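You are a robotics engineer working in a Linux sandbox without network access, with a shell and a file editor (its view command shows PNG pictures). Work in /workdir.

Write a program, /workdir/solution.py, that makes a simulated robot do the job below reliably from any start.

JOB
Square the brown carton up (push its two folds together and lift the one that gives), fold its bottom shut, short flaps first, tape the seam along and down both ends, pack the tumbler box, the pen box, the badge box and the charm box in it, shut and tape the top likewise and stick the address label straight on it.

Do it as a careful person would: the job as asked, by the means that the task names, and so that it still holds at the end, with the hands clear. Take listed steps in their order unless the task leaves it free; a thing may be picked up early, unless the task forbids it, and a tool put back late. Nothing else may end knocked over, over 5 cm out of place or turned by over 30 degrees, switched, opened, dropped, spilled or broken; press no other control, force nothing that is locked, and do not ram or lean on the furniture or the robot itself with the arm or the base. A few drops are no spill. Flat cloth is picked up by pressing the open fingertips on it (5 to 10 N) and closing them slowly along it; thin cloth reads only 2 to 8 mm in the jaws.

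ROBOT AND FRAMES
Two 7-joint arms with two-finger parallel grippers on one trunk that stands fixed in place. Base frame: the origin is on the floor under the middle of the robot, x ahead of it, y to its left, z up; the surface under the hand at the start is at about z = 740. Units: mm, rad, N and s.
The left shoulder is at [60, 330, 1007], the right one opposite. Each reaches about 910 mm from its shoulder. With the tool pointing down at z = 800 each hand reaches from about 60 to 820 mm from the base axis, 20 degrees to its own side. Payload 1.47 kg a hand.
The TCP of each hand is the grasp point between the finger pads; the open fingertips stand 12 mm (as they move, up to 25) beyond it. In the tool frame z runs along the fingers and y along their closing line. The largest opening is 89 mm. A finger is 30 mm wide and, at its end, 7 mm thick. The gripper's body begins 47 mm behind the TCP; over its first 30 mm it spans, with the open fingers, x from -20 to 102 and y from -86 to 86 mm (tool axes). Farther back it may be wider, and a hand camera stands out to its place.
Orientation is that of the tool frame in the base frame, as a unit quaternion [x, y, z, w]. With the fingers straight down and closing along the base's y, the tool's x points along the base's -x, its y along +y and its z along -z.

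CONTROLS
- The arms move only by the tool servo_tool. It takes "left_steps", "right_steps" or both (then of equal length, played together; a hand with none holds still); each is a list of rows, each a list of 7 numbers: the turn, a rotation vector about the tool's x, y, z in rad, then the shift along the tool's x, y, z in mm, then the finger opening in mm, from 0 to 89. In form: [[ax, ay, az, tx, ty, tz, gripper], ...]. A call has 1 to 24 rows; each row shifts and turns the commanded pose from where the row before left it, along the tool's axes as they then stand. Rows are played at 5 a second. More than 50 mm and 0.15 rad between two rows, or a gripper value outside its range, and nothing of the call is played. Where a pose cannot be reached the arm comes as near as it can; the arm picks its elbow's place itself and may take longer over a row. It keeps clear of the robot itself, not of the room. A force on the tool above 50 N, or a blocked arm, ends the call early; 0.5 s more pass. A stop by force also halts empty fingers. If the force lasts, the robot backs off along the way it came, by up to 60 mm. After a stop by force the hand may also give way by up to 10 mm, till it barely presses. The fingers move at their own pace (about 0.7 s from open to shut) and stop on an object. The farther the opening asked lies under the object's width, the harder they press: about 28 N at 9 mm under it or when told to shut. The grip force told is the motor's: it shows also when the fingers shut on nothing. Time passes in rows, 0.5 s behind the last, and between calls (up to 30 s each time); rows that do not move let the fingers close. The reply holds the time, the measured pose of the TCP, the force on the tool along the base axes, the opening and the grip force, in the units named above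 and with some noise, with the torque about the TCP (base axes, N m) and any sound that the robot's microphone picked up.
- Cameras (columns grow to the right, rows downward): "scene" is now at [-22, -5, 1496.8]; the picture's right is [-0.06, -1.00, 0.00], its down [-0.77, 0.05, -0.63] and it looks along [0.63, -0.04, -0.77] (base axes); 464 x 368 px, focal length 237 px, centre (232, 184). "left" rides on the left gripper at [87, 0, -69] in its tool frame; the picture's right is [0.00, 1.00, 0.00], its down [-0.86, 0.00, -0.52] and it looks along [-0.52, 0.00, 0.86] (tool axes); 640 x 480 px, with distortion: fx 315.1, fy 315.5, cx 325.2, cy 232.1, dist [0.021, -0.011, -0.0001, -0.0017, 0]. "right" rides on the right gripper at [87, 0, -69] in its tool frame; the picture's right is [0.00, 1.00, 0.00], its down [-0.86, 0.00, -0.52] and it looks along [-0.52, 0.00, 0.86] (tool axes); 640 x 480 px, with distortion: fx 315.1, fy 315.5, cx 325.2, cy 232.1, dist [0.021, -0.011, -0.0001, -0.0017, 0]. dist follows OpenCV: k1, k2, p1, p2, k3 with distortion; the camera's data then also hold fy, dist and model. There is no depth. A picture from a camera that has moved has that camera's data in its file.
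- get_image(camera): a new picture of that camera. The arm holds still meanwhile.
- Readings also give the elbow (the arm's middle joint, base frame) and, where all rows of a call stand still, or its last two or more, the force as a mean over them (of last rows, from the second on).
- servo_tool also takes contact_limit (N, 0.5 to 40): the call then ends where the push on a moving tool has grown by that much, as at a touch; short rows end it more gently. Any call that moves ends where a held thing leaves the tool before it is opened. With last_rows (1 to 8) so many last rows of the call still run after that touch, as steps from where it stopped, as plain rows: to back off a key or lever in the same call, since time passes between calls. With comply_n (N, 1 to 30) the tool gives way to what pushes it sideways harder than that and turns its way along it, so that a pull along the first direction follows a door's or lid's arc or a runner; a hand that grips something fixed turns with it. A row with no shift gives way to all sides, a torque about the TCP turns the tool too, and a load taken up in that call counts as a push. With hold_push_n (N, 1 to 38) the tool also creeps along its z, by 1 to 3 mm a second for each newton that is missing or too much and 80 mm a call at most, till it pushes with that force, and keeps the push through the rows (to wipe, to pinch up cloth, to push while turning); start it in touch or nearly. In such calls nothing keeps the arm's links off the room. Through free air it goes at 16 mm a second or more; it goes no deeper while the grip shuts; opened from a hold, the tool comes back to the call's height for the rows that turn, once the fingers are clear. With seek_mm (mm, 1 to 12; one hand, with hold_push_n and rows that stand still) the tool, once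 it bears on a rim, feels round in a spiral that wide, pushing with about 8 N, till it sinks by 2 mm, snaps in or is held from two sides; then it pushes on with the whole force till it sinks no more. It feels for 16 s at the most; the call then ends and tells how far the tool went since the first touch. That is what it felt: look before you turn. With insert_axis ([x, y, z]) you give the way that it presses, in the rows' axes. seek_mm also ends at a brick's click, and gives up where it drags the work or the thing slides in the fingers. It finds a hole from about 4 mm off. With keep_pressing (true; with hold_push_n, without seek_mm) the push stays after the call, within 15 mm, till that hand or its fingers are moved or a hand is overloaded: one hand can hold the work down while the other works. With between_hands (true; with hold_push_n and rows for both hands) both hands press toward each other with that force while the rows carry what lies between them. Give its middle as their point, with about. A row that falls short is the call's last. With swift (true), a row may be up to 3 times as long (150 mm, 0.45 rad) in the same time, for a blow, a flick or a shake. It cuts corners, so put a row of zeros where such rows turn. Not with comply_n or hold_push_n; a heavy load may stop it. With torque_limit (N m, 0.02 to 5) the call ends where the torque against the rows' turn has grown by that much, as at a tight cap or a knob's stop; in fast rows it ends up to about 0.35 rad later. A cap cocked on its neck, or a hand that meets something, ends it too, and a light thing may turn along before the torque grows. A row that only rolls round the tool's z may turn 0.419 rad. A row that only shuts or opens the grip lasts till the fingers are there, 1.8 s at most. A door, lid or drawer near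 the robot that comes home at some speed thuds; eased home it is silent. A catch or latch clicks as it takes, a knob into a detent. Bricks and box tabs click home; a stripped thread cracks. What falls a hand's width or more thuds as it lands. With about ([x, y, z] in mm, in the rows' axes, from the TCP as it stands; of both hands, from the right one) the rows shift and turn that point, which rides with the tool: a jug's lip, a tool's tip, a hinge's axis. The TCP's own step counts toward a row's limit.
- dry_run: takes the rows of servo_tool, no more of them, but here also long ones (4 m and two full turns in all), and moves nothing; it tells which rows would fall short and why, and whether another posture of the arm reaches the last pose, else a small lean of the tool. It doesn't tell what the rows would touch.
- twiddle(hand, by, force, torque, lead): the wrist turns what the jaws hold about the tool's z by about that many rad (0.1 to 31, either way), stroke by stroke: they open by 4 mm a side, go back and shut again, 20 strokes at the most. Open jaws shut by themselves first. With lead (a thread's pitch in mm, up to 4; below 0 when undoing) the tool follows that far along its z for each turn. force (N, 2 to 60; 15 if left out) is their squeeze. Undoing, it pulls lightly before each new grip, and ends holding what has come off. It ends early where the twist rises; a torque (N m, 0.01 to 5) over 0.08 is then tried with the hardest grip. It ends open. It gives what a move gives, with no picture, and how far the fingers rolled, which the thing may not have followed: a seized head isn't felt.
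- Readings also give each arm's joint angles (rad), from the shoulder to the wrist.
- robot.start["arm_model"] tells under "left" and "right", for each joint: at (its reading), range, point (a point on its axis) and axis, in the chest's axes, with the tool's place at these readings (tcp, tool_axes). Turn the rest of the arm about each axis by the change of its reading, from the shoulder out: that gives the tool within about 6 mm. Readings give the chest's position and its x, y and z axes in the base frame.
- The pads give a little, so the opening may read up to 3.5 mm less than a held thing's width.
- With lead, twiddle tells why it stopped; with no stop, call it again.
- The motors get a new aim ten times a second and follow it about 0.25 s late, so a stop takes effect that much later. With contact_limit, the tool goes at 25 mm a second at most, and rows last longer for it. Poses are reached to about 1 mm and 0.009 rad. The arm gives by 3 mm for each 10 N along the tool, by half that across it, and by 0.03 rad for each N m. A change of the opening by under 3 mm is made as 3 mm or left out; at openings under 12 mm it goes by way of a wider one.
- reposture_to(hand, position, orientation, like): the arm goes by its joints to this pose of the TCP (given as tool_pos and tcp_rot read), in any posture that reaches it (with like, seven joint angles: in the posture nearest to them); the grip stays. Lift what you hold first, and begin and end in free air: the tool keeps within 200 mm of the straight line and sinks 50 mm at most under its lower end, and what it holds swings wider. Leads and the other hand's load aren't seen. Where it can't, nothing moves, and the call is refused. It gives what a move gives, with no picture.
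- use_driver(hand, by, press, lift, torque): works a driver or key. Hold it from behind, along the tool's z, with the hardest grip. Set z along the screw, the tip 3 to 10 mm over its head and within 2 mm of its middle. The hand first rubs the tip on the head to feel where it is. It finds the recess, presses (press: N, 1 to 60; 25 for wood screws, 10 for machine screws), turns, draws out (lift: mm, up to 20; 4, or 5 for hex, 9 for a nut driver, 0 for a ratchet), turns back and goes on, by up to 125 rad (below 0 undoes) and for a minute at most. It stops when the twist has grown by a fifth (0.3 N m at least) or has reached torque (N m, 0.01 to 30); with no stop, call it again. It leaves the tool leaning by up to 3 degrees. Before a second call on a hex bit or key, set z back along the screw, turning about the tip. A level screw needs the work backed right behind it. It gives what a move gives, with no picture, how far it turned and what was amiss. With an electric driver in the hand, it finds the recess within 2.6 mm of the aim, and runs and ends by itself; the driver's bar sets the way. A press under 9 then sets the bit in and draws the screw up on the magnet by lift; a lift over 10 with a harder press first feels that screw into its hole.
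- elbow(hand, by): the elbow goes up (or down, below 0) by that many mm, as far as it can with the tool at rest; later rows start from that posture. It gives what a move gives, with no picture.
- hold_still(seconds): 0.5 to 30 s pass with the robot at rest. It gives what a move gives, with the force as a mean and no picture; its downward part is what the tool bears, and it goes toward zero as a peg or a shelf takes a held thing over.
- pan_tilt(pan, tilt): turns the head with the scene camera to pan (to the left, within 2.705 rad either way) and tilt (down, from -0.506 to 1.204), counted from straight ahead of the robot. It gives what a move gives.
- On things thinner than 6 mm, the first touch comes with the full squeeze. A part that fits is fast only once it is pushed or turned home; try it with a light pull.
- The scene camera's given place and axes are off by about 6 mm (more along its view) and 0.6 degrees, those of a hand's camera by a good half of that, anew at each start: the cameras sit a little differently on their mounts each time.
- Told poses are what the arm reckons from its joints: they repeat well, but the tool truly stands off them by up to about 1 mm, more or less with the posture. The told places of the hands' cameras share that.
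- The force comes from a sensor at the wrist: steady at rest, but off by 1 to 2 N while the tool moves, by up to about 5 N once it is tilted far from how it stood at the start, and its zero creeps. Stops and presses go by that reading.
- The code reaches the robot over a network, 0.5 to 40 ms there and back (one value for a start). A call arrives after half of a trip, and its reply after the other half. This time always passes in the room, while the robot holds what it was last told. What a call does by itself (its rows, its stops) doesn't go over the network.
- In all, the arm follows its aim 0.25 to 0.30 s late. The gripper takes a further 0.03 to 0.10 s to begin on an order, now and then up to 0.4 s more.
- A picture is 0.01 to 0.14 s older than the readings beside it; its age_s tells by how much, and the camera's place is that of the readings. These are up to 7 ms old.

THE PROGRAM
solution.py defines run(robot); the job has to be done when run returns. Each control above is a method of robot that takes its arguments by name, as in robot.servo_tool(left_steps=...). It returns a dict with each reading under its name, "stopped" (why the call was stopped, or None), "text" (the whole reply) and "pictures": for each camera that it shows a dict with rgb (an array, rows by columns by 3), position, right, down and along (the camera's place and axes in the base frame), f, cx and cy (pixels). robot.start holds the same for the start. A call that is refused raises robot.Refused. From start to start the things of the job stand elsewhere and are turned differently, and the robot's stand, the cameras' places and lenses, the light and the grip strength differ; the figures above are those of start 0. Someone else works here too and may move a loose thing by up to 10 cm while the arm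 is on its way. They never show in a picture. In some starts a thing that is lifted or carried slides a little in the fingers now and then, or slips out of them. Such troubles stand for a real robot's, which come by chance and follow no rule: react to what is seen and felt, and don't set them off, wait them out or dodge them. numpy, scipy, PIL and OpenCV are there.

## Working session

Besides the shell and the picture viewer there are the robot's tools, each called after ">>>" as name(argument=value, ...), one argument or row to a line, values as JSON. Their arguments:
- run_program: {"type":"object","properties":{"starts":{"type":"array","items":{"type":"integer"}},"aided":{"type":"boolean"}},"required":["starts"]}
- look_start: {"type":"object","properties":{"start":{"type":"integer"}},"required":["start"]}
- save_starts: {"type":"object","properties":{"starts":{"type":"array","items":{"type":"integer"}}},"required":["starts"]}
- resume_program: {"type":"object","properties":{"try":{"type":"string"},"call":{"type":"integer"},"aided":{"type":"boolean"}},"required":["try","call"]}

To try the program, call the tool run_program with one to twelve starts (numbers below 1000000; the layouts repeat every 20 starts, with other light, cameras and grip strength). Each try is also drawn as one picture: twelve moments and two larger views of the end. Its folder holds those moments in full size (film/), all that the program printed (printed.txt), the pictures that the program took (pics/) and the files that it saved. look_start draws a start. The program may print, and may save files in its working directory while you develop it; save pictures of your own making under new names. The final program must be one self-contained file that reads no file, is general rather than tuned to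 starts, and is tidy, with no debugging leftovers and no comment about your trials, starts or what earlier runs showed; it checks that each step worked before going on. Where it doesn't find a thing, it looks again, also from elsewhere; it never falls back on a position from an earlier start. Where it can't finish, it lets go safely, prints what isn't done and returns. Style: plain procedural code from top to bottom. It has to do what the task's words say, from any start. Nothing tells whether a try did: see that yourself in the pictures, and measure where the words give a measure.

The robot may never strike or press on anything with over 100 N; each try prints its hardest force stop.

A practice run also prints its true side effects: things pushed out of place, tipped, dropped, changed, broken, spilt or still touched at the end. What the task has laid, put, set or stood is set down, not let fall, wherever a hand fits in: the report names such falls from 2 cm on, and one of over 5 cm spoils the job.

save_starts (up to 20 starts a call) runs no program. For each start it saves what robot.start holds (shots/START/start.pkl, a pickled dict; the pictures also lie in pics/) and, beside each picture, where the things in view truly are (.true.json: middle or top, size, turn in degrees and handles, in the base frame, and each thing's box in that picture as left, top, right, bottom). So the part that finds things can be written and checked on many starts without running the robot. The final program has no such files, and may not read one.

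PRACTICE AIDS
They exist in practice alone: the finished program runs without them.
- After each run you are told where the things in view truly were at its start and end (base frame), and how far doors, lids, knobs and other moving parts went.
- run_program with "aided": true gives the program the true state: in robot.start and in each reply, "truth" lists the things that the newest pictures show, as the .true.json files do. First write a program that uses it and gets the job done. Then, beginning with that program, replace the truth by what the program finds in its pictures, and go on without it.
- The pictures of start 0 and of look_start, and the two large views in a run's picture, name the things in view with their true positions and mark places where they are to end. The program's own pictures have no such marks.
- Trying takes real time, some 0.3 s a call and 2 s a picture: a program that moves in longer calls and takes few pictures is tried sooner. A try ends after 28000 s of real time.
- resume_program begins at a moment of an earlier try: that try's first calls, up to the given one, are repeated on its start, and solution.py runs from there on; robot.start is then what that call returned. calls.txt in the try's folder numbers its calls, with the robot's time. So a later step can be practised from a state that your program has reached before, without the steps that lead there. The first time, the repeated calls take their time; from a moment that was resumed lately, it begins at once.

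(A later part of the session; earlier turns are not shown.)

View /workdir/tmp/m.png

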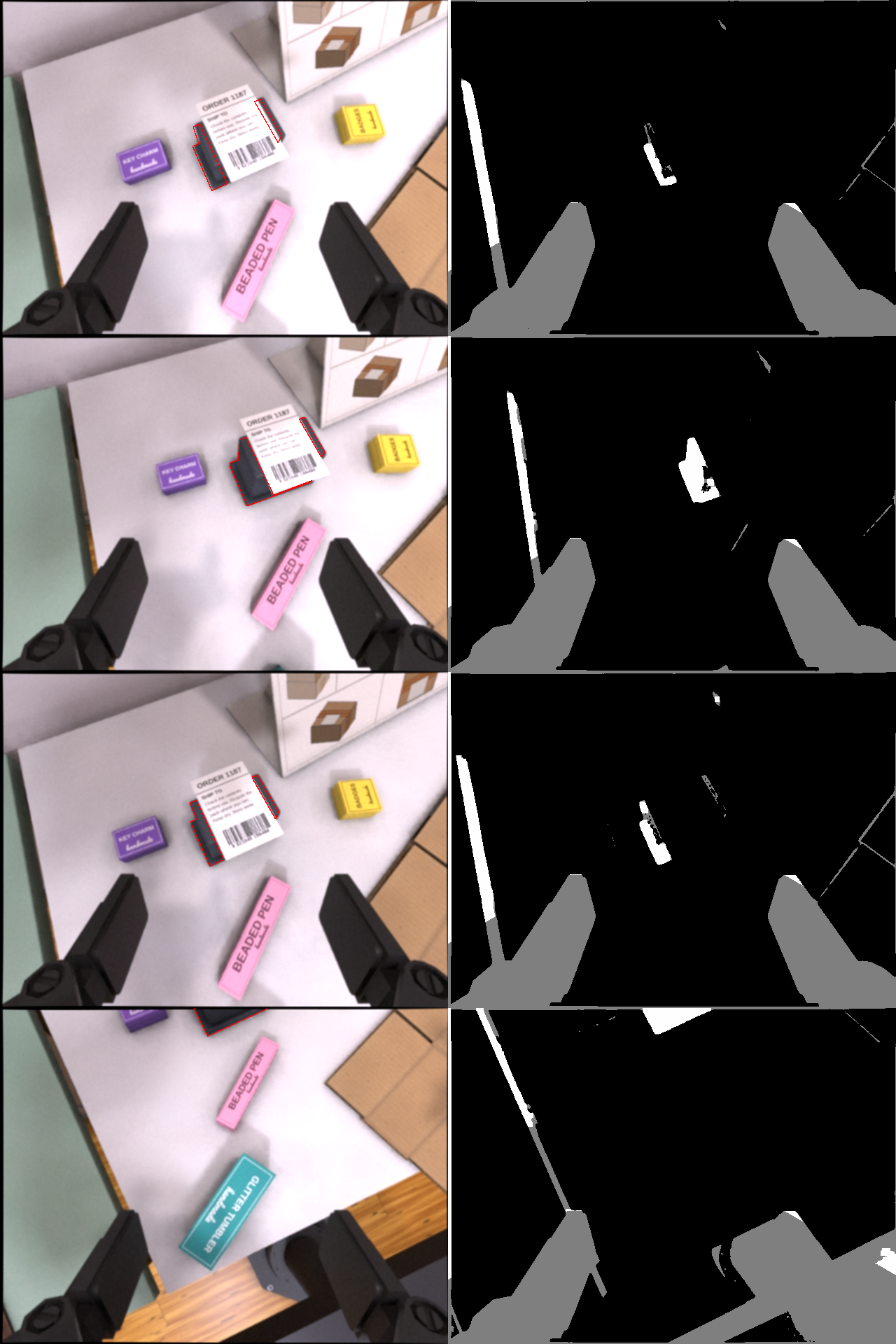

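```bash
cd /workdir/src; wc -l *.py; cat p1_motion.py
```

```text
   98 d0_debug.py
  458 p1_motion.py
  143 p2_vision.py
  148 p3_find.py
  251 p4_boxes.py
  339 p5_carton.py
  254 p6_tape.py
   80 p7_label.py
   38 p8_run.py
   32 t1.py
   24 undefined.py
 1865 total
"""Makes up the order carton, packs it, tapes it and labels it.

Units are mm, N, s and degrees (joints in rad). A pose is (place of the TCP, tool axes, finger opening).
A step that cannot be finished raises RuntimeError with the reason.
"""
import itertools

import cv2
import numpy as np
from scipy.spatial.transform import Rotation

X, Y, Z = np.eye(3)
HANDS = ('left', 'right')
SIDE = {'left': 1, 'right': -1}
TABLE = 740
EASY_POSTURE = np.array([0.6, -0.3, -0.4, 2.0, -0.2, 1.3, 0.0])
PARTS = {'gun': [((-88, -16), (135, 24, 48)), ((35, 10), (100, 100, 60)), ((110, -35), (100, 50, 60))],
         'label block': [((0, 0), (58, 96, 90)), ((0, 0), (117, 78, 92)), ((0, 0), (76, 116, 12))]}

state = {}      # the robot, its last readings and what each hand was last told
things = {}     # name -> upright block on the table: place 'at', heading 'turn' and 'size'


# ---------------------------------------------------------------- geometry

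def sin(angle):
    return np.sin(np.radians(angle))


def cos(angle):
    return np.cos(np.radians(angle))


def unit(vector):
    return np.asarray(vector, float) / np.linalg.norm(vector)


def heading(angle):
    return np.array([cos(angle), sin(angle), 0.0])


def bearing(vector):
    return np.degrees(np.arctan2(vector[1], vector[0]))


def wrap(angle, period=360):
    return (angle + period / 2) % period - period / 2


def spin(axis, angle):
    return Rotation.from_rotvec(unit(axis) * np.radians(angle)).as_matrix()


def frame(along, camera_side):
    """Tool axes with the fingers along one direction and the camera toward another."""
    z = unit(along)
    x = unit(camera_side - z * (camera_side @ z))
    return np.column_stack([x, np.cross(z, x), z])


def point(place, height):
    return np.array([place[0], place[1], height], float)


def block(place, turn, size):
    return {'at': point(place, TABLE), 'turn': turn, 'size': np.array(size, float)}


def finger_length(opening):
    """How far the fingertips stand beyond the TCP."""
    return np.interp(opening, [0, 30, 45, 60, 75, 89], [25, 24.3, 23, 21, 17.5, 12])


def tips_at(place, axes, opening):
    return place - finger_length(opening) * axes[:, 2], axes, opening


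def tips_on(place, normal, axes, opening):
    """The pose in which the fingertips, their middle over a place, just touch a face with that normal."""
    stand_off = 15 * abs(normal @ axes[:, 0]) + (7 + opening / 2) * abs(normal @ axes[:, 1])
    return tips_at(place + stand_off * normal, axes, opening)


def shifted(pose, by):
    return (pose[0] + by, *pose[1:])


def opened(pose, opening):
    return pose[0], pose[1], opening


def between(start, goal, count):
    turn = Rotation.from_matrix(start[1].T @ goal[1]).as_rotvec()
    return [(start[0] + (goal[0] - start[0]) * k / count,
             start[1] @ Rotation.from_rotvec(turn * k / count).as_matrix(), goal[2]) for k in range(1, count + 1)]


def apart(one, other):
    """Distance and angle between two poses."""
    return np.linalg.norm(one[0] - other[0]), np.degrees(Rotation.from_matrix(one[1].T @ other[1]).magnitude())


def rows_needed(start, goal, step, twist):
    distance, angle = apart(start, goal)
    return int(max(distance / step, angle / twist)) + 1


def filled_in(path):
    poses = [path[0]]
    for start, goal in zip(path, path[1:]):
        poses += between(start, goal, rows_needed(start, goal, 40, 8))
    return poses


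# ---------------------------------------------------------------- room to move

def hand_points(opening, load=()):
    """Points on the skin of the hand and of what it carries, in tool axes."""
    tip, half = finger_length(opening), opening / 2
    parts = [((-15, 15), (half, half + 8), (tip - 22, tip)), ((-15, 15), (half, half + 16), (tip - 42, tip - 22)),
             ((-15, 15), (0, half + 42), (-47, -33)), ((-30, 30), (0, 52), (-150, -47)),
             ((30, 105), (0, 16), (-95, -62)), ((-58, -30), (0, 25), (-115, -80)), ((-40, 40), (0, 40), (-285, -150))]
    points = []
    for part in parts:
        ticks = [np.linspace(low, high, int((high - low) / 28) + 2) for low, high in part]
        points.append(np.stack(np.meshgrid(*ticks), -1).reshape(-1, 3))
    points = np.vstack(points)
    return np.vstack([points, points * [1, -1, 1], np.reshape(load, (-1, 3))])


def gaps(points, blocks):
    """The distance of each point from the nearest block, below 0 inside."""
    nearest = np.full(points.shape[:-1], 999.0)
    for thing in blocks:
        along, offset = heading(thing['turn']), points - thing['at']
        outside = np.stack([abs(offset @ along) - thing['size'][0] / 2,
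                            abs(offset @ np.cross(Z, along)) - thing['size'][1] / 2, offset[..., 2] - thing['size'][2]])
        nearest = np.minimum(nearest, np.linalg.norm(np.maximum(outside, 0), axis=0) + np.minimum(outside.max(0), 0))
    return nearest


def parts_of(name, thing):
    return [block(thing['at'] + spin(Z, thing['turn']) @ point(middle, 0), thing['turn'], size)
            for middle, size in PARTS.get(name, [((0, 0), thing['size'])])]


def others(*names):
    return state['fixtures'] + [part for name, thing in things.items() if name not in names for part in parts_of(name, thing)]


def swept(poses, load=()):
    return np.vstack([place + hand_points(opening, load) @ axes.T for place, axes, opening in poses])


def points_of(thing):
    """Points all through a block."""
    ticks = [np.linspace(-side / 2, side / 2, int(side / 25) + 2) for side in thing['size']]
    local = np.stack(np.meshgrid(*ticks), -1).reshape(-1, 3) + thing['size'][2] / 2 * Z
    return thing['at'] + local @ spin(Z, thing['turn']).T


def clearance(poses, blocks, load=()):
    return gaps(swept(poses, load), blocks).min()


# ---------------------------------------------------------------- the arms' joints

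def arm_chain(hand, postures):
    """Tool place, tool axes, joint places and joint axes for each row of joint angles."""
    model = state['model'][hand]
    axes, origin = np.tile(np.eye(3), (len(postures), 1, 1)), np.tile(state['chest'], (len(postures), 1))
    places, directions = [], []
    for axis, place, angle in zip(model['axis'], model['point'], (postures - model['at']).T[:, :, None, None]):
        places.append(axes @ place + origin)
        directions.append(axes @ axis)
        skew = np.cross(np.eye(3), unit(axis))
        axes = axes @ (np.eye(3) + np.sin(angle) * skew + (1 - np.cos(angle)) * (skew @ skew))
        origin = places[-1] - axes @ place
    return axes @ model['tcp'] + origin, axes @ model['tool_axes'].T, np.stack(places, 1), np.stack(directions, 1)


def solve_arm(hand, pose, postures, rounds):
    """Draws each posture to the pose by the least change; gives the postures, their misses and joint places."""
    limits = state['model'][hand]['range']
    for _ in range(rounds):
        place, axes, joints, directions = arm_chain(hand, postures)
        error = np.c_[(pose[0] - place) / 300, np.cross(axes, pose[1], axisa=1, axisb=0).sum(1) / 2]
        jacobian = np.concatenate([np.cross(directions, place[:, None] - joints) / 300, directions], 2)
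        normal = jacobian.transpose(0, 2, 1) @ jacobian + 1e-3 * np.eye(6)
        change = (jacobian @ np.linalg.solve(normal, error[..., None]))[..., 0]
        change *= np.minimum(1, 0.4 / (1e-9 + abs(change).max(1)))[:, None]
        postures = np.clip(postures + change, *limits.T)
    place, axes, joints, _ = arm_chain(hand, postures)
    return postures, np.linalg.norm(pose[0] - place, axis=1) + 100 * np.linalg.norm(axes - pose[1], axis=(1, 2)), joints


def ease(hand, postures, path):
    """How well the arm follows a path from each posture: about its least margin to a joint limit, in rad."""
    low, high = state['model'][hand]['range'].T
    score = np.full(len(postures), 0.5)
    for pose in filled_in(path):
        after, miss, joints = solve_arm(hand, pose, postures, 3)
        forearm = np.linspace(joints[:, 3], joints[:, 5], 5)
        score = np.min([score, np.minimum(after - low, high - after).min(1) - np.maximum(0, miss - 2) / 10,
                        0.9 - abs(after - postures).max(1), (joints[:, 3, 2] - 880) / 300,
                        (gaps(forearm, others()).min(0) - 50) / 100], axis=0)
        postures = after
    return score


def postures_for(hand, path, count=120):
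    """Postures at the start of a path, each with its ease."""
    seeds = np.random.default_rng(0).uniform(-1, 1, (count, 7)) * [1.2, 0.8, 1.2, 0.6, 2.8, 1.5, 2.8]
    postures, miss, _ = solve_arm(hand, path[0], EASY_POSTURE + seeds, 30)
    postures = postures[miss < 2]
    return postures, ease(hand, postures, path) if len(postures) else np.zeros(0)


def reachable(hand, path, margin=0.15):
    if any(stretch(hand, pose) > 730 for pose in path):
        return False
    return max(postures_for(hand, path, 60)[1], default=0) > margin


def shoulder(hand):
    return state['chest'] + state['model'][hand]['point'][0]


def stretch(hand, pose):
    """The distance of the wrist from the shoulder."""
    return np.linalg.norm(pose[0] - 247 * pose[1][:, 2] - shoulder(hand))


# ---------------------------------------------------------------- readings and moves

def note(reply):
    state['readings'].update(reply)
    return reply


def reading(hand, name):
    return np.array(state['readings'][hand + '_' + name], float)


def measured(hand):
    return reading(hand, 'tool_pos'), Rotation.from_quat(reading(hand, 'tcp_rot')).as_matrix(), state['aim'][hand][2]


def aim(hand):
    return state['aim'][hand]


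def force(hand):
    return reading(hand, 'contact_force')


def wait(seconds):
    note(state['robot'].hold_still(seconds=seconds))


def begin(robot):
    state.update(robot=robot, readings=dict(robot.start), chest=np.array(robot.start['chest position'], float),
                 aim={hand: (None, None, 89) for hand in HANDS}, load={hand: () for hand in HANDS}, sounds=[], fixtures=[],
                 camera_error={hand: np.zeros(3) for hand in HANDS},
                 white={camera: white_of(shot) for camera, shot in robot.start['pictures'].items()})
    things.clear()
    state['model'] = {hand: {key: np.array(value, float) for key, value in robot.start['arm_model'][hand].items()}
                      for hand in HANDS}
    state['aim'] = {hand: measured(hand) for hand in HANDS}


def rows_of(poses):
    return [np.r_[Rotation.from_matrix(a[1].T @ b[1]).as_rotvec(), a[1].T @ (b[0] - a[0]), b[2]].tolist()
            for a, b in zip(poses, poses[1:])]


def move(paths, step=40, twist=7.5, **limits):
    """Takes one hand or both through their lists of poses. Gives why it was stopped, or None."""
    poses = {hand: [aim(hand)] for hand in paths}
    for goals in zip(*paths.values()):
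        count = max(rows_needed(poses[hand][-1], goal, step, twist) for hand, goal in zip(paths, goals))
        for hand, goal in zip(paths, goals):
            poses[hand] += between(poses[hand][-1], goal, count)
    for first in range(0, min(map(len, poses.values())) - 1, 24):
        rows = {}
        for hand in paths:
            part = poses[hand][first:first + 25]
            rows[hand + '_steps'] = rows_of(part)
            state['aim'][hand] = part[-1]
        reply = note(state['robot'].servo_tool(**rows, **limits))
        state['sounds'].append(reply['text'].partition('heard')[2])
        if reply['stopped']:
            state['aim'] = {hand: measured(hand) for hand in HANDS}
            return reply['stopped']
        for hand in paths:
            distance, angle = apart(aim(hand), measured(hand))
            if max(distance, 2 * angle) > 10 + 3 * np.linalg.norm(force(hand)):
                state['aim'][hand] = measured(hand)
                return 'the %s arm fell short' % hand
    return None


def go(hand, *path, **options):
    return move({hand: path}, **options)


def insist(stopped):
    if stopped:
        raise RuntimeError('a move was stopped: ' + stopped)


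def both(pose_of, *stages, **options):
    """Moves both hands through the same stages; pose_of(hand, *stage) is a hand's pose at a stage."""
    return move({hand: [pose_of(hand, *stage) for stage in stages] for hand in HANDS}, **options)


def bear_down(hand, pose, newtons):
    """Presses down at a pose with that force; gives how far above the pose the hand stays."""
    depth = 0
    for _ in range(7):
        go(hand, shifted(pose, -depth * Z), step=8)
        missing = newtons - force(hand)[2]
        if abs(missing) < 2:
            break
        depth += np.clip(0.6 * missing, -7, 7)
    return measured(hand)[0][2] - pose[0][2]


def back_off(hand, *path):
    """A move away from a touch; the first call may end where the touch ends."""
    if go(hand, path[0], step=15):
        go(hand, path[0], step=15)
    return go(hand, *path)


def set_jaws(hand, opening):
    if go(hand, opened(aim(hand), opening)):
        go(hand, opened(aim(hand), opening))


def raised(hand, pose, height):
    """The pose lifted to a height, and drawn toward the shoulder as far as the arm's length demands."""
    pose = shifted(pose, max(0, height - pose[0][2]) * Z)
    for _ in range(40):
        if stretch(hand, pose) > 670:
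            pose = shifted(pose, 10 * unit(point(shoulder(hand) - pose[0] + 247 * pose[1][:, 2], 0)))
    return pose


def way_over(hand, start, goal):
    """The lowest way from one pose to another that keeps the hand and its load off everything."""
    load = state['load'][hand]
    room = min(25, clearance([start, goal], others(), load) - 2)
    way = [start, goal]
    for height in range(880, 1240, 50):
        if clearance(filled_in(way), others(), load) >= room:
            break
        way = [start, raised(hand, start, height), opened(raised(hand, goal, height), goal[2]), goal]
    return way


def swing_room(hand, posture):
    """The hand's least clearance while the joints turn evenly to a posture."""
    places, axes, _, _ = arm_chain(hand, np.linspace(reading(hand, 'joint angles'), posture, 16))
    return clearance([(place, axis, 89) for place, axis in zip(places, axes)], others(), state['load'][hand])


def swing(hand, posture, halvings=2):
    """Turns the joints evenly to a posture, in halves where the robot refuses the whole swing."""
    place, axes, _, _ = arm_chain(hand, posture[None])
    try:
        note(state['robot'].reposture_to(hand=hand, position=place[0].tolist(), like=posture.tolist(),
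                                         orientation=Rotation.from_matrix(axes[0]).as_quat().tolist()))
    except state['robot'].Refused:
        halfway = (reading(hand, 'joint angles') + posture) / 2
        return halvings > 0 and swing(hand, halfway, halvings - 1) and swing(hand, posture, halvings - 1)
    state['aim'][hand] = measured(hand)
    return True


def swing_like(hand, pose, posture):
    """Turns the arm by its joints to a pose or above it, in about the given posture, if there is room for that."""
    goals = [solve_arm(hand, shifted(pose, height * Z), posture[None], 30)[0][0] for height in (0, 100, 200)]
    return any(swing_room(hand, goal) > 25 and swing(hand, goal) for goal in goals)


def swing_to(hand, path, tried):
    """Turns the arm by its joints to the start of a path, into a posture not yet tried that can follow the rest."""
    room = min(35, swing_room(hand, reading(hand, 'joint angles')) - 3)
    postures, scores = postures_for(hand, path)
    costs = (0.03 * abs(postures - reading(hand, 'joint angles')).sum(1) + 0.05 * abs(postures - EASY_POSTURE)[:, :4].sum(1)
             - scores)
    refused = []
    for posture in [postures[index] for index in np.argsort(costs) if scores[index] > 0.05]:
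        if any(abs(posture - other).max() < 0.5 for other in tried + refused) or swing_room(hand, posture) < room:
            continue
        if swing(hand, posture):
            tried.append(posture)
            return True
        refused.append(posture)
        if len(refused) > 3:
            break
    return False


def change_posture(hand, path, tried):
    """High above the table, swings the arm into a posture from which it can follow the path, and goes to its start."""
    reach_of_load = np.linalg.norm(np.reshape(state['load'][hand], (-1, 3)), axis=1).max(initial=0)
    height = TABLE + 100 + max(170, things['carton']['size'][2] if 'carton' in things else 0, reach_of_load)
    if aim(hand)[0][2] < height - 30:
        go(hand, raised(hand, aim(hand), height))
    home = (np.array([380, 400 * SIDE[hand], height]), *path[0][1:])
    places = [home, path[0]] if reach_of_load else [path[0], home]
    for toward in (0, 90, -90):
        for entry in [raised(hand, pose, height + more) for more in (0, 150) for pose in places]:
            way = way_over(hand, entry, path[0])
            if swing_to(hand, way + path[1:], tried):
                return go(hand, *way)
        swing_to(hand, [(home[0] + 130 * Z, frame(X - Z, heading(toward)), 89)], [])
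    return go(hand, *way_over(hand, aim(hand), path[0]))


def can_follow(hand, path):
    """Whether the arm as it stands gets along a path, both by its model and by the robot's dry run."""
    poses = [aim(hand), *path]
    return (ease(hand, reading(hand, 'joint angles')[None], poses)[0] > 0.03
            and 'fall short' not in state['robot'].dry_run(**{hand + '_steps': rows_of(poses)[:24]})['text'])


def travel(hand, *path):
    """Brings the hand through free air to the first pose of a path, in a posture that can follow the rest.

    Gives why it was stopped, or None.
    """
    path, stopped, tried = list(path), 'short', []
    way = way_over(hand, aim(hand), path[0])
    if ease(hand, reading(hand, 'joint angles')[None], way + path[1:])[0] > 0.12:
        stopped = go(hand, *way[1:])
    for _ in range(4):
        if 'short' not in stopped if stopped else len(path) == 1 or can_follow(hand, path[1:]):
            break
        stopped = change_posture(hand, path, tried)
    return stopped


def set_elbow(hand, height):
    note(state['robot'].elbow(hand=hand, by=float(np.clip(height - reading(hand, 'elbow')[2], -300, 300))))


def bring_both(pose_of, *stages):
    for hand in HANDS:
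        insist(travel(hand, *[pose_of(hand, *stage) for stage in stages]))


def park(hand):
    """Takes the hand to its own side, out of the other's way and out of the head camera's view."""
    place = np.array([330, 520 * SIDE[hand] - 60, 1020.0])
    travel(hand, (place, frame(-Z + 0.4 * X, heading(-60 * SIDE[hand])), aim(hand)[2]))
```

```bash
cd /workdir/src; cat p2_vision.py
```

```text
# ---------------------------------------------------------------- pictures

# Hue, hue tolerance and least and most saturation, after white balance.
COLOURS = {'carton': (32, 9, 0.27, 0.57), 'tape': (30, 9, 0.6, 0.9), 'gun': (217, 14, 0.3, 1),
           'tumbler box': (179, 14, 0.3, 1), 'pen box': (334, 20, 0.16, 0.7), 'badge box': (50, 8, 0.42, 1),
           'charm box': (267, 18, 0.2, 1)}
CAMERA_AT = np.array([87, 0, -69])


def white_of(shot):
    """The colour of the table and the arms, the brightest large things in a picture."""
    pixels = shot['rgb'].reshape(-1, 3).astype(float)
    weakest = pixels.min(1)
    low, high = np.percentile(weakest, [75, 95])
    return np.median(pixels[(weakest >= low) & (weakest <= high)], 0)


def picture(camera):
    shot = state['robot'].get_image(camera=camera)['pictures'][camera]
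    lens = np.array([[shot['f'], 0, shot['cx']], [0, shot.get('fy', shot['f']), shot['cy']], [0, 0, 1]])
    rgb = cv2.undistort(shot['rgb'], lens, np.array(shot.get('dist', np.zeros(5)), float))
    rgb = cv2.GaussianBlur((rgb / state['white'][camera]).astype(np.float32), (0, 0), 0.7)
    hue, saturation, value = cv2.split(cv2.cvtColor(rgb, cv2.COLOR_RGB2HSV))
    error = measured(camera)[1] @ state['camera_error'][camera] if camera in HANDS else 0
    return {'place': np.array(shot['position'], float) - error, 'hue': hue, 'saturation': saturation, 'value': value,
            'matrix': lens @ np.array([shot['right'], shot['down'], shot['along']], float)}


def project(view, points):
    image = (np.asarray(points, float) - view['place']) @ view['matrix'].T
    return image[..., :2] / np.maximum(image[..., 2:], 20)


def back_project(view, pixel, height):
    ray = np.linalg.solve(view['matrix'], [*pixel, 1])
    return view['place'] + ray * (height - view['place'][2]) / ray[2]


def sample(view, image, points):
    """The values of an image where these points show in it; 0 outside."""
    pixels = project(view, points).astype(np.float32).reshape(-1, np.shape(points)[-2], 2)
    return cv2.remap(image.astype(np.float32), pixels, None, cv2.INTER_LINEAR).reshape(np.shape(points)[:-1])


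def coloured(view, name):
    hue, tolerance, least, most = COLOURS[name]
    return ((abs(wrap(view['hue'] - hue)) < tolerance) & (view['saturation'] > least) & (view['saturation'] < most)
            & (view['value'] > 0.14))


def plain(view):
    return (view['saturation'] < 0.13) & (view['value'] > 0.42)


def evidence_of(view, name):
    """1 where a pixel has the thing's colour, -1 where it shows the background, 0 where it tells nothing."""
    lettering = np.ones((view['value'].shape[1] // 100 | 1,) * 2, np.uint8)
    if name == 'label block':
        dark = (view['value'] < 0.42) & (view['saturation'] < 0.35)
        member = cv2.morphologyEx(dark.astype(np.uint8), cv2.MORPH_OPEN, lettering) > 0
        for hand in HANDS:
            skin = swept([measured(hand)])
            skin = skin[(skin - view['place']) @ view['matrix'][2] > 40]
            member &= silhouette(view, [(skin, 1)], 0, 0) == 0 if len(skin) else True
        background = view['value'] > 0.42
    elif name == 'label':
        member, background = plain(view), coloured(view, 'carton') | coloured(view, 'tape')
    else:
        member = cv2.morphologyEx(coloured(view, name).astype(np.uint8), cv2.MORPH_CLOSE, lettering) > 0
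        background = plain(view) | coloured(view, 'carton')
    return member.astype(np.float32) - (background & ~member)


def cuboid(size, middle=(0, 0), foot=0):
    return np.array([[middle[0] + i * size[0] / 2, middle[1] + j * size[1] / 2, foot + k * size[2]]
                     for i in (-1, 1) for j in (-1, 1) for k in (0, 1)])


def silhouette(view, shape, at, turn):
    """A shape is a list of convex parts, each (corners, shade); shade 0 hides what was drawn before."""
    canvas = np.zeros(view['value'].shape, np.uint8)
    axes = np.array([heading(turn), heading(turn + 90), Z])
    for corners, shade in shape:
        pixels = np.clip(project(view, at + corners @ axes), -3000, 3000)
        cv2.fillConvexPoly(canvas, cv2.convexHull((16 * pixels).round().astype(np.int32)), shade, shift=4)
    return canvas


def fit(view, evidence, shape, at, turn, first=16, last=0.5):
    """Slides and turns a shape till it covers the most evidence; gives that sum, the place and the heading."""
    lever = np.linalg.norm(np.vstack([corners for corners, _ in shape])[:, :2], axis=1).max()
    moves = [(i, j, k) for i in (0, -1, 1) for j in (0, -1, 1) for k in (0, -1, 1)]
    step = first
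    while True:
        tries = [(at + step * (i * heading(turn) + j * heading(turn + 90)), turn + np.degrees(k * step / lever))
                 for i, j, k in moves]
        masks = [silhouette(view, shape, *placing) for placing in tries]
        sums = [cv2.mean(evidence, mask)[0] * cv2.countNonZero(mask) for mask in masks]
        best = int(np.argmax(sums))
        at, turn = tries[best]
        if best == 0 and step <= last:
            return sums[0], at, turn
        step /= 1 if best else 2


def match(view, name, shapes, at, turns):
    """The best fit among shapes and headings near a place. Its 'seen' is the share of it that shows as it should."""
    evidence = evidence_of(view, name)
    soft = cv2.GaussianBlur(evidence, (0, 0), evidence.shape[1] / 450)
    rough = [(*fit(view, soft, shape, at, turn, last=4), index) for index, shape in enumerate(shapes) for turn in turns]
    _, at, turn, index = max(rough, key=lambda result: result[0])
    total, at, turn = fit(view, soft, shapes[index], at, turn, first=4)
    inside = evidence[silhouette(view, shapes[index], at, turn) > 0]
    pixels = project(view, at + shapes[index][0][0] @ [heading(turn), heading(turn + 90), Z])
    whole = ((pixels > -8) & (pixels < np.array(evidence.shape[::-1]) + 8)).all()
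    return {'at': at, 'turn': turn, 'shape': index, 'sum': total, 'whole': whole, 'seen': inside.mean() if inside.size else 0}


def blobs(view, name, height):
    """Where patches of a thing's colour lie on the work table, the largest first."""
    _, _, stats, middles = cv2.connectedComponentsWithStats((evidence_of(view, name) > 0).astype(np.uint8))
    order = [i for i in 1 + np.argsort(-stats[1:, cv2.CC_STAT_AREA]) if stats[i, cv2.CC_STAT_AREA] >= 8]
    places = [point(back_project(view, middles[i], TABLE + height), TABLE) for i in order]
    return [place for place in places if on_table(place)]


def on_table(place, margin=0):
    near, left = state['table']
    return near + margin < place[0] < near + 680 - margin and left - 1250 + margin < place[1] < left - margin


def find_table(view):
    """The x of the work table's near edge and the y of its left edge."""
    xs, ys = np.arange(120, 800, 4.0), np.arange(-300, 700, 4.0)
    grid = np.stack([*np.meshgrid(xs, ys, indexing='ij'), np.full((len(xs), len(ys)), TABLE)], -1)
    top = cv2.morphologyEx((sample(view, plain(view), grid) > 0.5).astype(np.uint8), cv2.MORPH_OPEN, np.ones((3, 3)))
    _, labels, stats, _ = cv2.connectedComponentsWithStats(top)
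    top = labels == 1 + np.argmax(stats[1:, cv2.CC_STAT_AREA])
    near = np.percentile([xs[column.argmax()] for column in top[:, (ys > -150) & (ys < 280)].T if column.any()], 30)
    left = np.median([ys[::-1][row.argmax()] for row in top[(xs > near + 20) & (xs < near + 300), ::-1] if row.any()])
    return near, left
```

```bash
cd /workdir/src; cat p3_find.py p4_boxes.py
```

```text
# ---------------------------------------------------------------- finding things

BOXES = {'tumbler box': (160, 56, 56), 'pen box': (155, 32, 24), 'badge box': (56, 56, 30), 'charm box': (70, 48, 24)}
FLAT = (410, 272, 13)
LENGTH, WIDTH = 247, 177
LABEL = (114, 76)


def solid(size):
    return size, [(cuboid(size), 1)]


def forms_of(name):
    """The ways in which a thing can show, each a size and a shape."""
    if name == 'carton':
        return state['carton forms']
    if name == 'gun':
        hub = np.array([np.array([33.5, 12, 57]) + 36 * heading(angle) for angle in range(0, 360, 15)])
        return [((310, 126, 60), [(cuboid((123, 19, 31), (-87, -13), 16), 1), (hub, 1)])]
    if name == 'label block':
        return [((117, 104, 92), [(cuboid((58, 96, 89)), 1), (cuboid((76, 116, 12)), 1), (cuboid((117, 78, 0), foot=90), 0)])]
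    a, b, c = BOXES[name]
    return [solid(size) for size in dict.fromkeys([(a, b, c), (a, c, b), (b, c, a)])]


def spot(view, name):
    """The best match of a thing in a picture as a block, or None."""
    sizes, shapes = zip(*forms_of(name))
    turns = range(0, 360 if name == 'gun' else 180, 45)
    places = blobs(view, name, sizes[0][2] / 2)[:{'gun': 3, 'label block': 6}.get(name, 1)]
    matches = [match(view, name, shapes, place, turns) for place in places]
    matches = [found for found in matches if found['seen'] > 0.15 and on_table(found['at'])]
    if not matches:
        return None
    best = max(matches, key=lambda found: found['sum'] * found['seen'])
    return dict(block(best['at'], best['turn'], sizes[best['shape']]), form=best['shape'],
                clear=best['whole'] and best['seen'] > 0.7)


def viewpoint(target, distance, side, tilt):
    """The pose from which the hand's camera sees a target, a little above its picture's middle."""
    axes = frame(heading(side) * sin(tilt + 24) - Z * cos(tilt + 24), heading(side))
    return target - distance * (heading(side) * sin(tilt) - Z * cos(tilt)) - axes @ CAMERA_AT, axes, 89


def look(hand, target, distance, tilt=0, aside=0):
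    """A picture from as near to that tilt as the arm and the things around allow."""
    side = bearing(target - shoulder(hand)) + aside
    tilts = [*range(tilt, 60, 5), *range(tilt - 5, -30, -5)]
    poses = [viewpoint(target, distance + more, side, other) for more in (0, 80) for other in tilts]
    for pose in poses:
        if 300 < stretch(hand, pose) < 680 and clearance([pose], others()) > 30:
            make_way(hand, pose)
            travel(hand, pose)
            break
    return picture(hand)


def make_way(hand, *poses):
    """Parks the other hand if it is near these poses and not at work."""
    other = HANDS[hand == 'left']
    forearm = np.linspace(aim(other)[0], reading(other, 'elbow'), 6)
    near = min(np.linalg.norm(forearm - pose[0], axis=1).min() for pose in poses) < 400
    if near and np.linalg.norm(force(other)) < 5:
        park(other)


def nearer_hand(place):
    return 'left' if place[1] > -60 else 'right'


def search_places():
    near, left = state['table']
    return [np.array([near + x, left - y, TABLE]) for y in (230, 600, 970) for x in (400, 150)]


def find(name):
    """Looks where a thing was last, then where the head camera shows it, then all over the table."""
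    height = forms_of(name)[0][0][2]
    distance, tilt = {'carton': (400 if height < 50 else 310, 0), 'label block': (280, 25)}.get(name, (330, 0))
    for target in ([things[name]['at']] if name in things else []) + [None] + search_places():
        if target is None:
            found = spot(picture('scene'), name)
            if not found:
                continue
            target = found['at']
        for aside in (0, 0, 50, -50):
            view = look(nearer_hand(target), point(target, TABLE + height), distance, tilt, aside)
            found = spot(view, name)
            if not found:
                break
            if found['clear']:
                things[name] = found
                if np.linalg.norm(found['at'] - target) < 60:
                    return view
            target = found['at']
    raise RuntimeError('the %s was not found' % name)


def find_flat_carton():
    """Its heading points to the fold that lies 170 mm from the slot in the upper layer."""
    state['carton forms'] = [solid(FLAT)]
    view = find('carton')
    carton = things['carton']
    along, across = heading(carton['turn']), heading(carton['turn'] + 90)
    lines = np.array([[carton['at'] + 12 * Z + a * along + b * across for b in np.r_[-128:-58:4, 58:128:4]]
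                      for a in np.r_[-47:-22, 23:48]])
    light = sample(view, view['value'], lines).mean(1).reshape(2, -1)
    darkness = 1 - light.min(1) / np.median(light, axis=1)
    carton['turn'] = 90 + wrap(carton['turn'] + 180 * (darkness[0] > darkness[1]) - 90)


def true_up_camera():
    """Two looks at the carton from opposite sides tell how far the right camera sits off its given place."""
    carton, places = things['carton'], []
    for aside in (90, -90):
        found = spot(look('right', carton['at'] + carton['size'][2] * Z, 300, 0, aside), 'carton')
        places += [found['at']] if found and found['clear'] else []
    if len(places) == 2 and np.linalg.norm(places[1] - places[0]) < 25:
        state['camera_error']['right'] += measured('right')[1].T @ (places[1] - places[0]) / 2
        carton['at'] = np.mean(places, axis=0)


def survey():
    """Finds the table and all that stands on it."""
    for hand in HANDS:
        park(hand)
    view = picture('scene')
    near, left = state['table'] = find_table(view)
    state['fixtures'] = [block((near + 660 + step / 2, left - 620), 0, (400 - step, 460, 45 + 1.4 * step))
                         for step in range(0, 170, 32)]       # the poster that leans at the back
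    state['carton forms'] = [solid(FLAT)]
    for name in ('carton', 'gun', 'label block', *BOXES):
        found = spot(view, name)
        if found:
            things[name] = found
    find('gun')
    find_flat_carton()
    find('label block')
    view = look('left', np.array([near + 290, left - 280, TABLE]), 430)
    for name in BOXES:
        found = spot(view, name)
        if found and found['clear'] and found['form'] == 0:
            things[name] = found
        else:
            find(name)


# ---------------------------------------------------------------- carrying boxes

def grip_on(box, grasp, wider=0):
    """A grasp is the camera's side from the box's heading, the lean and the shift toward that side."""
    side, lean, shift = grasp
    toward = heading(box['turn'] + side)
    axes = frame(-Z * cos(lean) - toward * sin(lean), toward)
    width = box['size'][int(side % 180 == 0)]
    tips = box['at'] + shift * toward + (max(4, box['size'][2] - 32) + 15 * abs(sin(lean))) * Z
    return opened(tips_at(tips, axes, width), min(89, width + wider))


def over(pose, height=110):
    return shifted(pose, -height * pose[1][:, 2])


def grasps_of(box):
    for side in (0, 180, 90, 270):
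        length, width = box['size'][:2] if side % 180 == 0 else box['size'][1::-1]
        if width < 75:
            for shift in (0, -30, 30, -55, 55) if length > 100 else (0,):
                for lean in (0, -15, 15, -30, -42):
                    yield side, lean, shift


def grip_room(hand, name, box, grasp):
    """The clearance of a grasp from all other things, or 0 if it is beyond the arm."""
    pose = grip_on(box, grasp, 22)
    if not 300 < max(stretch(hand, pose), stretch(hand, over(pose))) < 700:
        return 0
    return clearance([over(pose, height) for height in (0, 25, 50, 80, 110)], others(name))


def grip_path(box, grasp):
    return [over(grip_on(box, grasp, 22)), grip_on(box, grasp, 22)]


def packing_grasps(name, box):
    """In the carton the camera has to point inward, and the hand has to lean away from the end wall."""
    lean, handy = (0, 70) if box['size'][0] > 100 else (15, -15)
    sides = (0, 180, 90, 270) if box['size'][0] == box['size'][1] else (0, 180)
    grasps = [(side, lean, 0) for side in sides if grip_room('right', name, box, (side, lean, 0)) > 7]
    return sorted(grasps, key=lambda grasp: abs(wrap(box['turn'] + grasp[0] - handy)))


def is_free(name, goal):
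    body, (near, left) = points_of(goal), state['table']
    return body[:, 0].min() > near + 20 and body[:, 1].max() < left - 20 and gaps(body, others(name)).min() > 25


def hemmed_in(name, box):
    """Whether the carton, once it stands at the work place, would keep both hands from gripping a box."""
    carton = [block(state['work place'], WORK_TURN, (LENGTH, WIDTH, 188))]
    return gaps(points_of(box), carton).min() < 75 and not any(
        grip_room(hand, name, box, grasp) > 10 and clearance(filled_in(grip_path(box, grasp)), carton) > 10
        for hand in HANDS for grasp in grasps_of(box))


def plan_move(name):
    """A hand, a grasp and a free place outside the room for the work, within the right hand's reach if possible."""
    box, (near, left) = things[name], state['table']
    options = [(grip_room(hand, name, box, grasp), hand, grasp) for hand in HANDS for grasp in grasps_of(box)]
    options = sorted((option for option in options if option[0] > 5),
                     key=lambda option: abs(option[2][1]) / 10 + abs(option[2][2]) / 20 - min(option[0], 15))
    goals = [block((x, y), turn, box['size']) for x in np.arange(near + 60, near + 430, 30)
             for y in np.arange(-150, left - 60, 30) for turn in range(0, 180, 30)]
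    goals.sort(key=lambda goal: abs(np.linalg.norm((goal['at'] - shoulder('right'))[:2]) - 560))
    fallback = None
    for goal in goals if options else []:
        if not is_free(name, goal) or gaps(state['work room'], [goal]).min() < 20 or hemmed_in(name, goal):
            continue
        handy = packing_grasps(name, goal)
        for _, hand, grasp in options[:12] if handy or not fallback else []:
            if (grip_room(hand, name, goal, grasp) > 10 and reachable(hand, grip_path(box, grasp))
                    and reachable(hand, grip_path(goal, grasp))):
                fallback = hand, grasp, goal
                if handy:
                    return fallback
                break
    return fallback


def plan_slide(name):
    """A hand and the path of its fingertips, on top of a box that cannot be gripped, to a place where it can."""
    box = things[name]
    room = min(8, gaps(points_of(box), others(name)).min() - 1)
    for shift in [distance * heading(toward) for distance in (40, 80, 120, 160, 200) for toward in range(60, 301, 15)]:
        goal = dict(box, at=box['at'] + shift)
        if (not is_free(name, goal) or gaps(points_of(box) + np.linspace(0, shift, 9)[:, None], others(name)).min() < room
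                or max(grip_room(hand, name, goal, grasp) for hand in HANDS for grasp in grasps_of(goal)) < 18):
            continue
        options = []
        for hand, lean, aside, camera in itertools.product(HANDS, (15, 30, 45), (0, -35, 35), (0, 90, -90)):
            outward = bearing(box['at'] - shoulder(hand)) + aside
            axes = frame(heading(outward) * sin(lean) - Z * cos(lean), heading(outward + camera))
            first = tips_on(box['at'] + box['size'][2] * Z, Z, axes, 0)
            path = [shifted(first, 30 * Z), first, shifted(first, shift)]
            if max(stretch(hand, pose) for pose in path) < 700:
                options.append((clearance(filled_in(path), others(name)), hand, path))
        for room_for_hand, hand, path in sorted(options, key=lambda option: -min(option[0], 25))[:4]:
            if room_for_hand > 6 and reachable(hand, path):
                return hand, path
    raise RuntimeError('the %s cannot be reached or has no free place' % name)


def seize(hand, name, grasp, onward):
    """Takes a box after a last look at it. False if it was not there or did not stay in the jaws."""
    box = things[name]
    make_way(hand, grip_on(box, grasp), *onward)
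    insist(travel(hand, *grip_path(box, grasp)))
    found = spot(picture(hand), name)
    if not found or found['form'] != box['form'] or np.linalg.norm(found['at'] - box['at']) > 15:
        return False
    period = 90 if box['size'][0] == box['size'][1] else 180
    if found['clear']:
        box.update(at=found['at'], turn=box['turn'] + wrap(found['turn'] - box['turn'], period))
    grip, width = grip_on(box, grasp, 22), grip_on(box, grasp)[2]
    if not (go(hand, over(grip), over(grip, 25 + box['size'][2] / 2), step=25) or go(hand, grip, contact_limit=8)):
        set_jaws(hand, width - 9)
        grip = opened(grip, width - 9)
        if holds(hand, width) and not go(hand, over(grip, 20), step=7) and not go(hand, over(grip)) and holds(hand, width):
            state['load'][hand] = (points_of(things.pop(name)) - grip[0]) @ grip[1]
            return True
    set_jaws(hand, min(89, width + 22))
    back_off(hand, over(aim(hand)))
    return False


def holds(hand, width):
    return abs(reading(hand, 'width') + 1 - width) < 5 and reading(hand, 'finger_force') > 8


def lower(hand, pose):
    """Lowers what the hand holds till it stands. Gives how far above the pose that was."""
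    if not go(hand, shifted(pose, 12 * Z), contact_limit=5):
        go(hand, shifted(pose, -36 * Z), step=1.5, contact_limit=4)
    return measured(hand)[0][2] - pose[0][2]


def release(hand, opening):
    set_jaws(hand, min(89, opening))
    state['load'][hand] = ()


def carry(name, hand, grasp, goal, entry, slack):
    """Carries a box to a place, which it comes down to from the height entry.

    If it is stopped more than slack above that place, it goes back to where it stood.
    """
    source, width = things[name], grip_on(goal, grasp)[2]
    place = grip_on(goal, grasp, -9)
    above = shifted(place, (entry - goal['at'][2]) * Z)
    if not seize(hand, name, grasp, [above]):
        return
    if (travel(hand, above, place) or not holds(hand, width) or lower(hand, place) > slack) and holds(hand, width):
        back_off(hand, raised(hand, aim(hand), above[0][2]))
        goal, place = source, grip_on(source, grasp, -9)
        above = shifted(place, 70 * Z)
        insist(travel(hand, above, place))
        lower(hand, place)
    release(hand, width + 9)
    back_off(hand, shifted(aim(hand), max(0, above[0][2] + 40 - aim(hand)[0][2]) * Z))
    things[name] = dict(goal, form=source['form'])


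def move_aside(name):
    plan = plan_move(name)
    if plan:
        carry(name, *plan, TABLE + 70, 18)
    else:
        hand, (above, first, last) = plan_slide(name)
        make_way(hand, first, last)
        insist(travel(hand, above, first, last))
        bear_down(hand, first, 7)
        go(hand, shifted(aim(hand), last[0] - first[0]), step=8)
        back_off(hand, shifted(aim(hand), 30 * Z))
        things[name]['at'] = things[name]['at'] + last[0] - first[0]
    find(name)


def clear_work_room(points):
    """Moves the boxes that stand in the room which the next steps need."""
    state['work room'] = points[points[:, 2] < TABLE + 90]
    for _ in range(10):
        in_the_way = [name for name in BOXES if gaps(state['work room'], [things[name]]).min() < 8 or hemmed_in(name, things[name])]
        if not in_the_way:
            return
        move_aside(in_the_way[0])
    raise RuntimeError('the boxes could not be moved out of the way')


# ---------------------------------------------------------------- packing

def in_carton(along, across, height):
    """A point from the carton's middle: along its seam, across it away from the robot, and at a height."""
    carton = things['carton']
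    return point(carton['at'] + along * heading(carton['turn']) + across * heading(carton['turn'] - 90), height)


def push_to_near_wall():
    """Slides the tumbler box from the middle of the carton to its near wall, which makes room for the others."""
    along, across = heading(things['carton']['turn']), heading(things['carton']['turn'] - 90)
    path = [tips_at(in_carton(-33, place, height), frame(-Z * cos(tilt) + across * sin(tilt), along), 0)
            for place, height, tilt in ((52, 960, 20), (52, 810, 20), (52, 785, 20), (42, 782, 14), (34, 778, 6),
                                        (26, 772, 0), (15, 770, -5), (0, 770, -8), (-17, 770, -8), (-8, 775, -4), (0, 980, 0))]
    insist(travel('right', *path))
    if not go('right', path[1], step=15) and not go('right', path[2], contact_limit=6):
        go('right', *path[3:-2], step=5, contact_limit=10)
        back_off('right', path[-2])
    back_off('right', shifted(aim('right'), (1005 - aim('right')[0][2]) * Z))


def inside(name):
    """Whether a box shows within the carton's walls, seen from above."""
    view = look('right', in_carton(0, 0, TABLE + 187), 260)
    floor = np.array([[in_carton(along, across, TABLE + 40) for along in range(-120, 121, 4)] for across in range(-84, 85, 4)])
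    return 16 * sample(view, coloured(view, name), floor).sum() > 500


def pack(name, along, height):
    """Sets a box down in the carton; the long ones go to its right end and the small ones to its left."""
    across = {'tumbler box': -4, 'pen box': 12}.get(name, 0)
    for _ in range(8):
        box = things[name]
        if box['size'][2] > 60:
            raise RuntimeError('the %s stands on end' % name)
        grasp = next((grasp for grasp in packing_grasps(name, box) if reachable('right', grip_path(box, grasp))), None)
        if grasp is None:
            move_aside(name)
            continue
        goal = dict(box, at=in_carton(along, across, height), turn=things['carton']['turn'] - 180 * (along > 0) - grasp[0])
        carry(name, 'right', grasp, goal, TABLE + 220, TABLE + 102 - height - box['size'][2])
        if inside(name):
            return things.pop(name)
        things[name] = box
        find_carton()
        find(name)
    raise RuntimeError('the %s could not be packed' % name)


def pack_boxes():
    floor = TABLE + 7
    state['work room'] = points_of(dict(things['carton'], size=things['carton']['size'] + 20))
    pack('tumbler box', -33, floor)
    push_to_near_wall()
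    pack('pen box', -33, floor)
    badge = pack('badge box', 82, floor)
    pack('charm box', 74, floor + badge['size'][2])
    find_carton()
```

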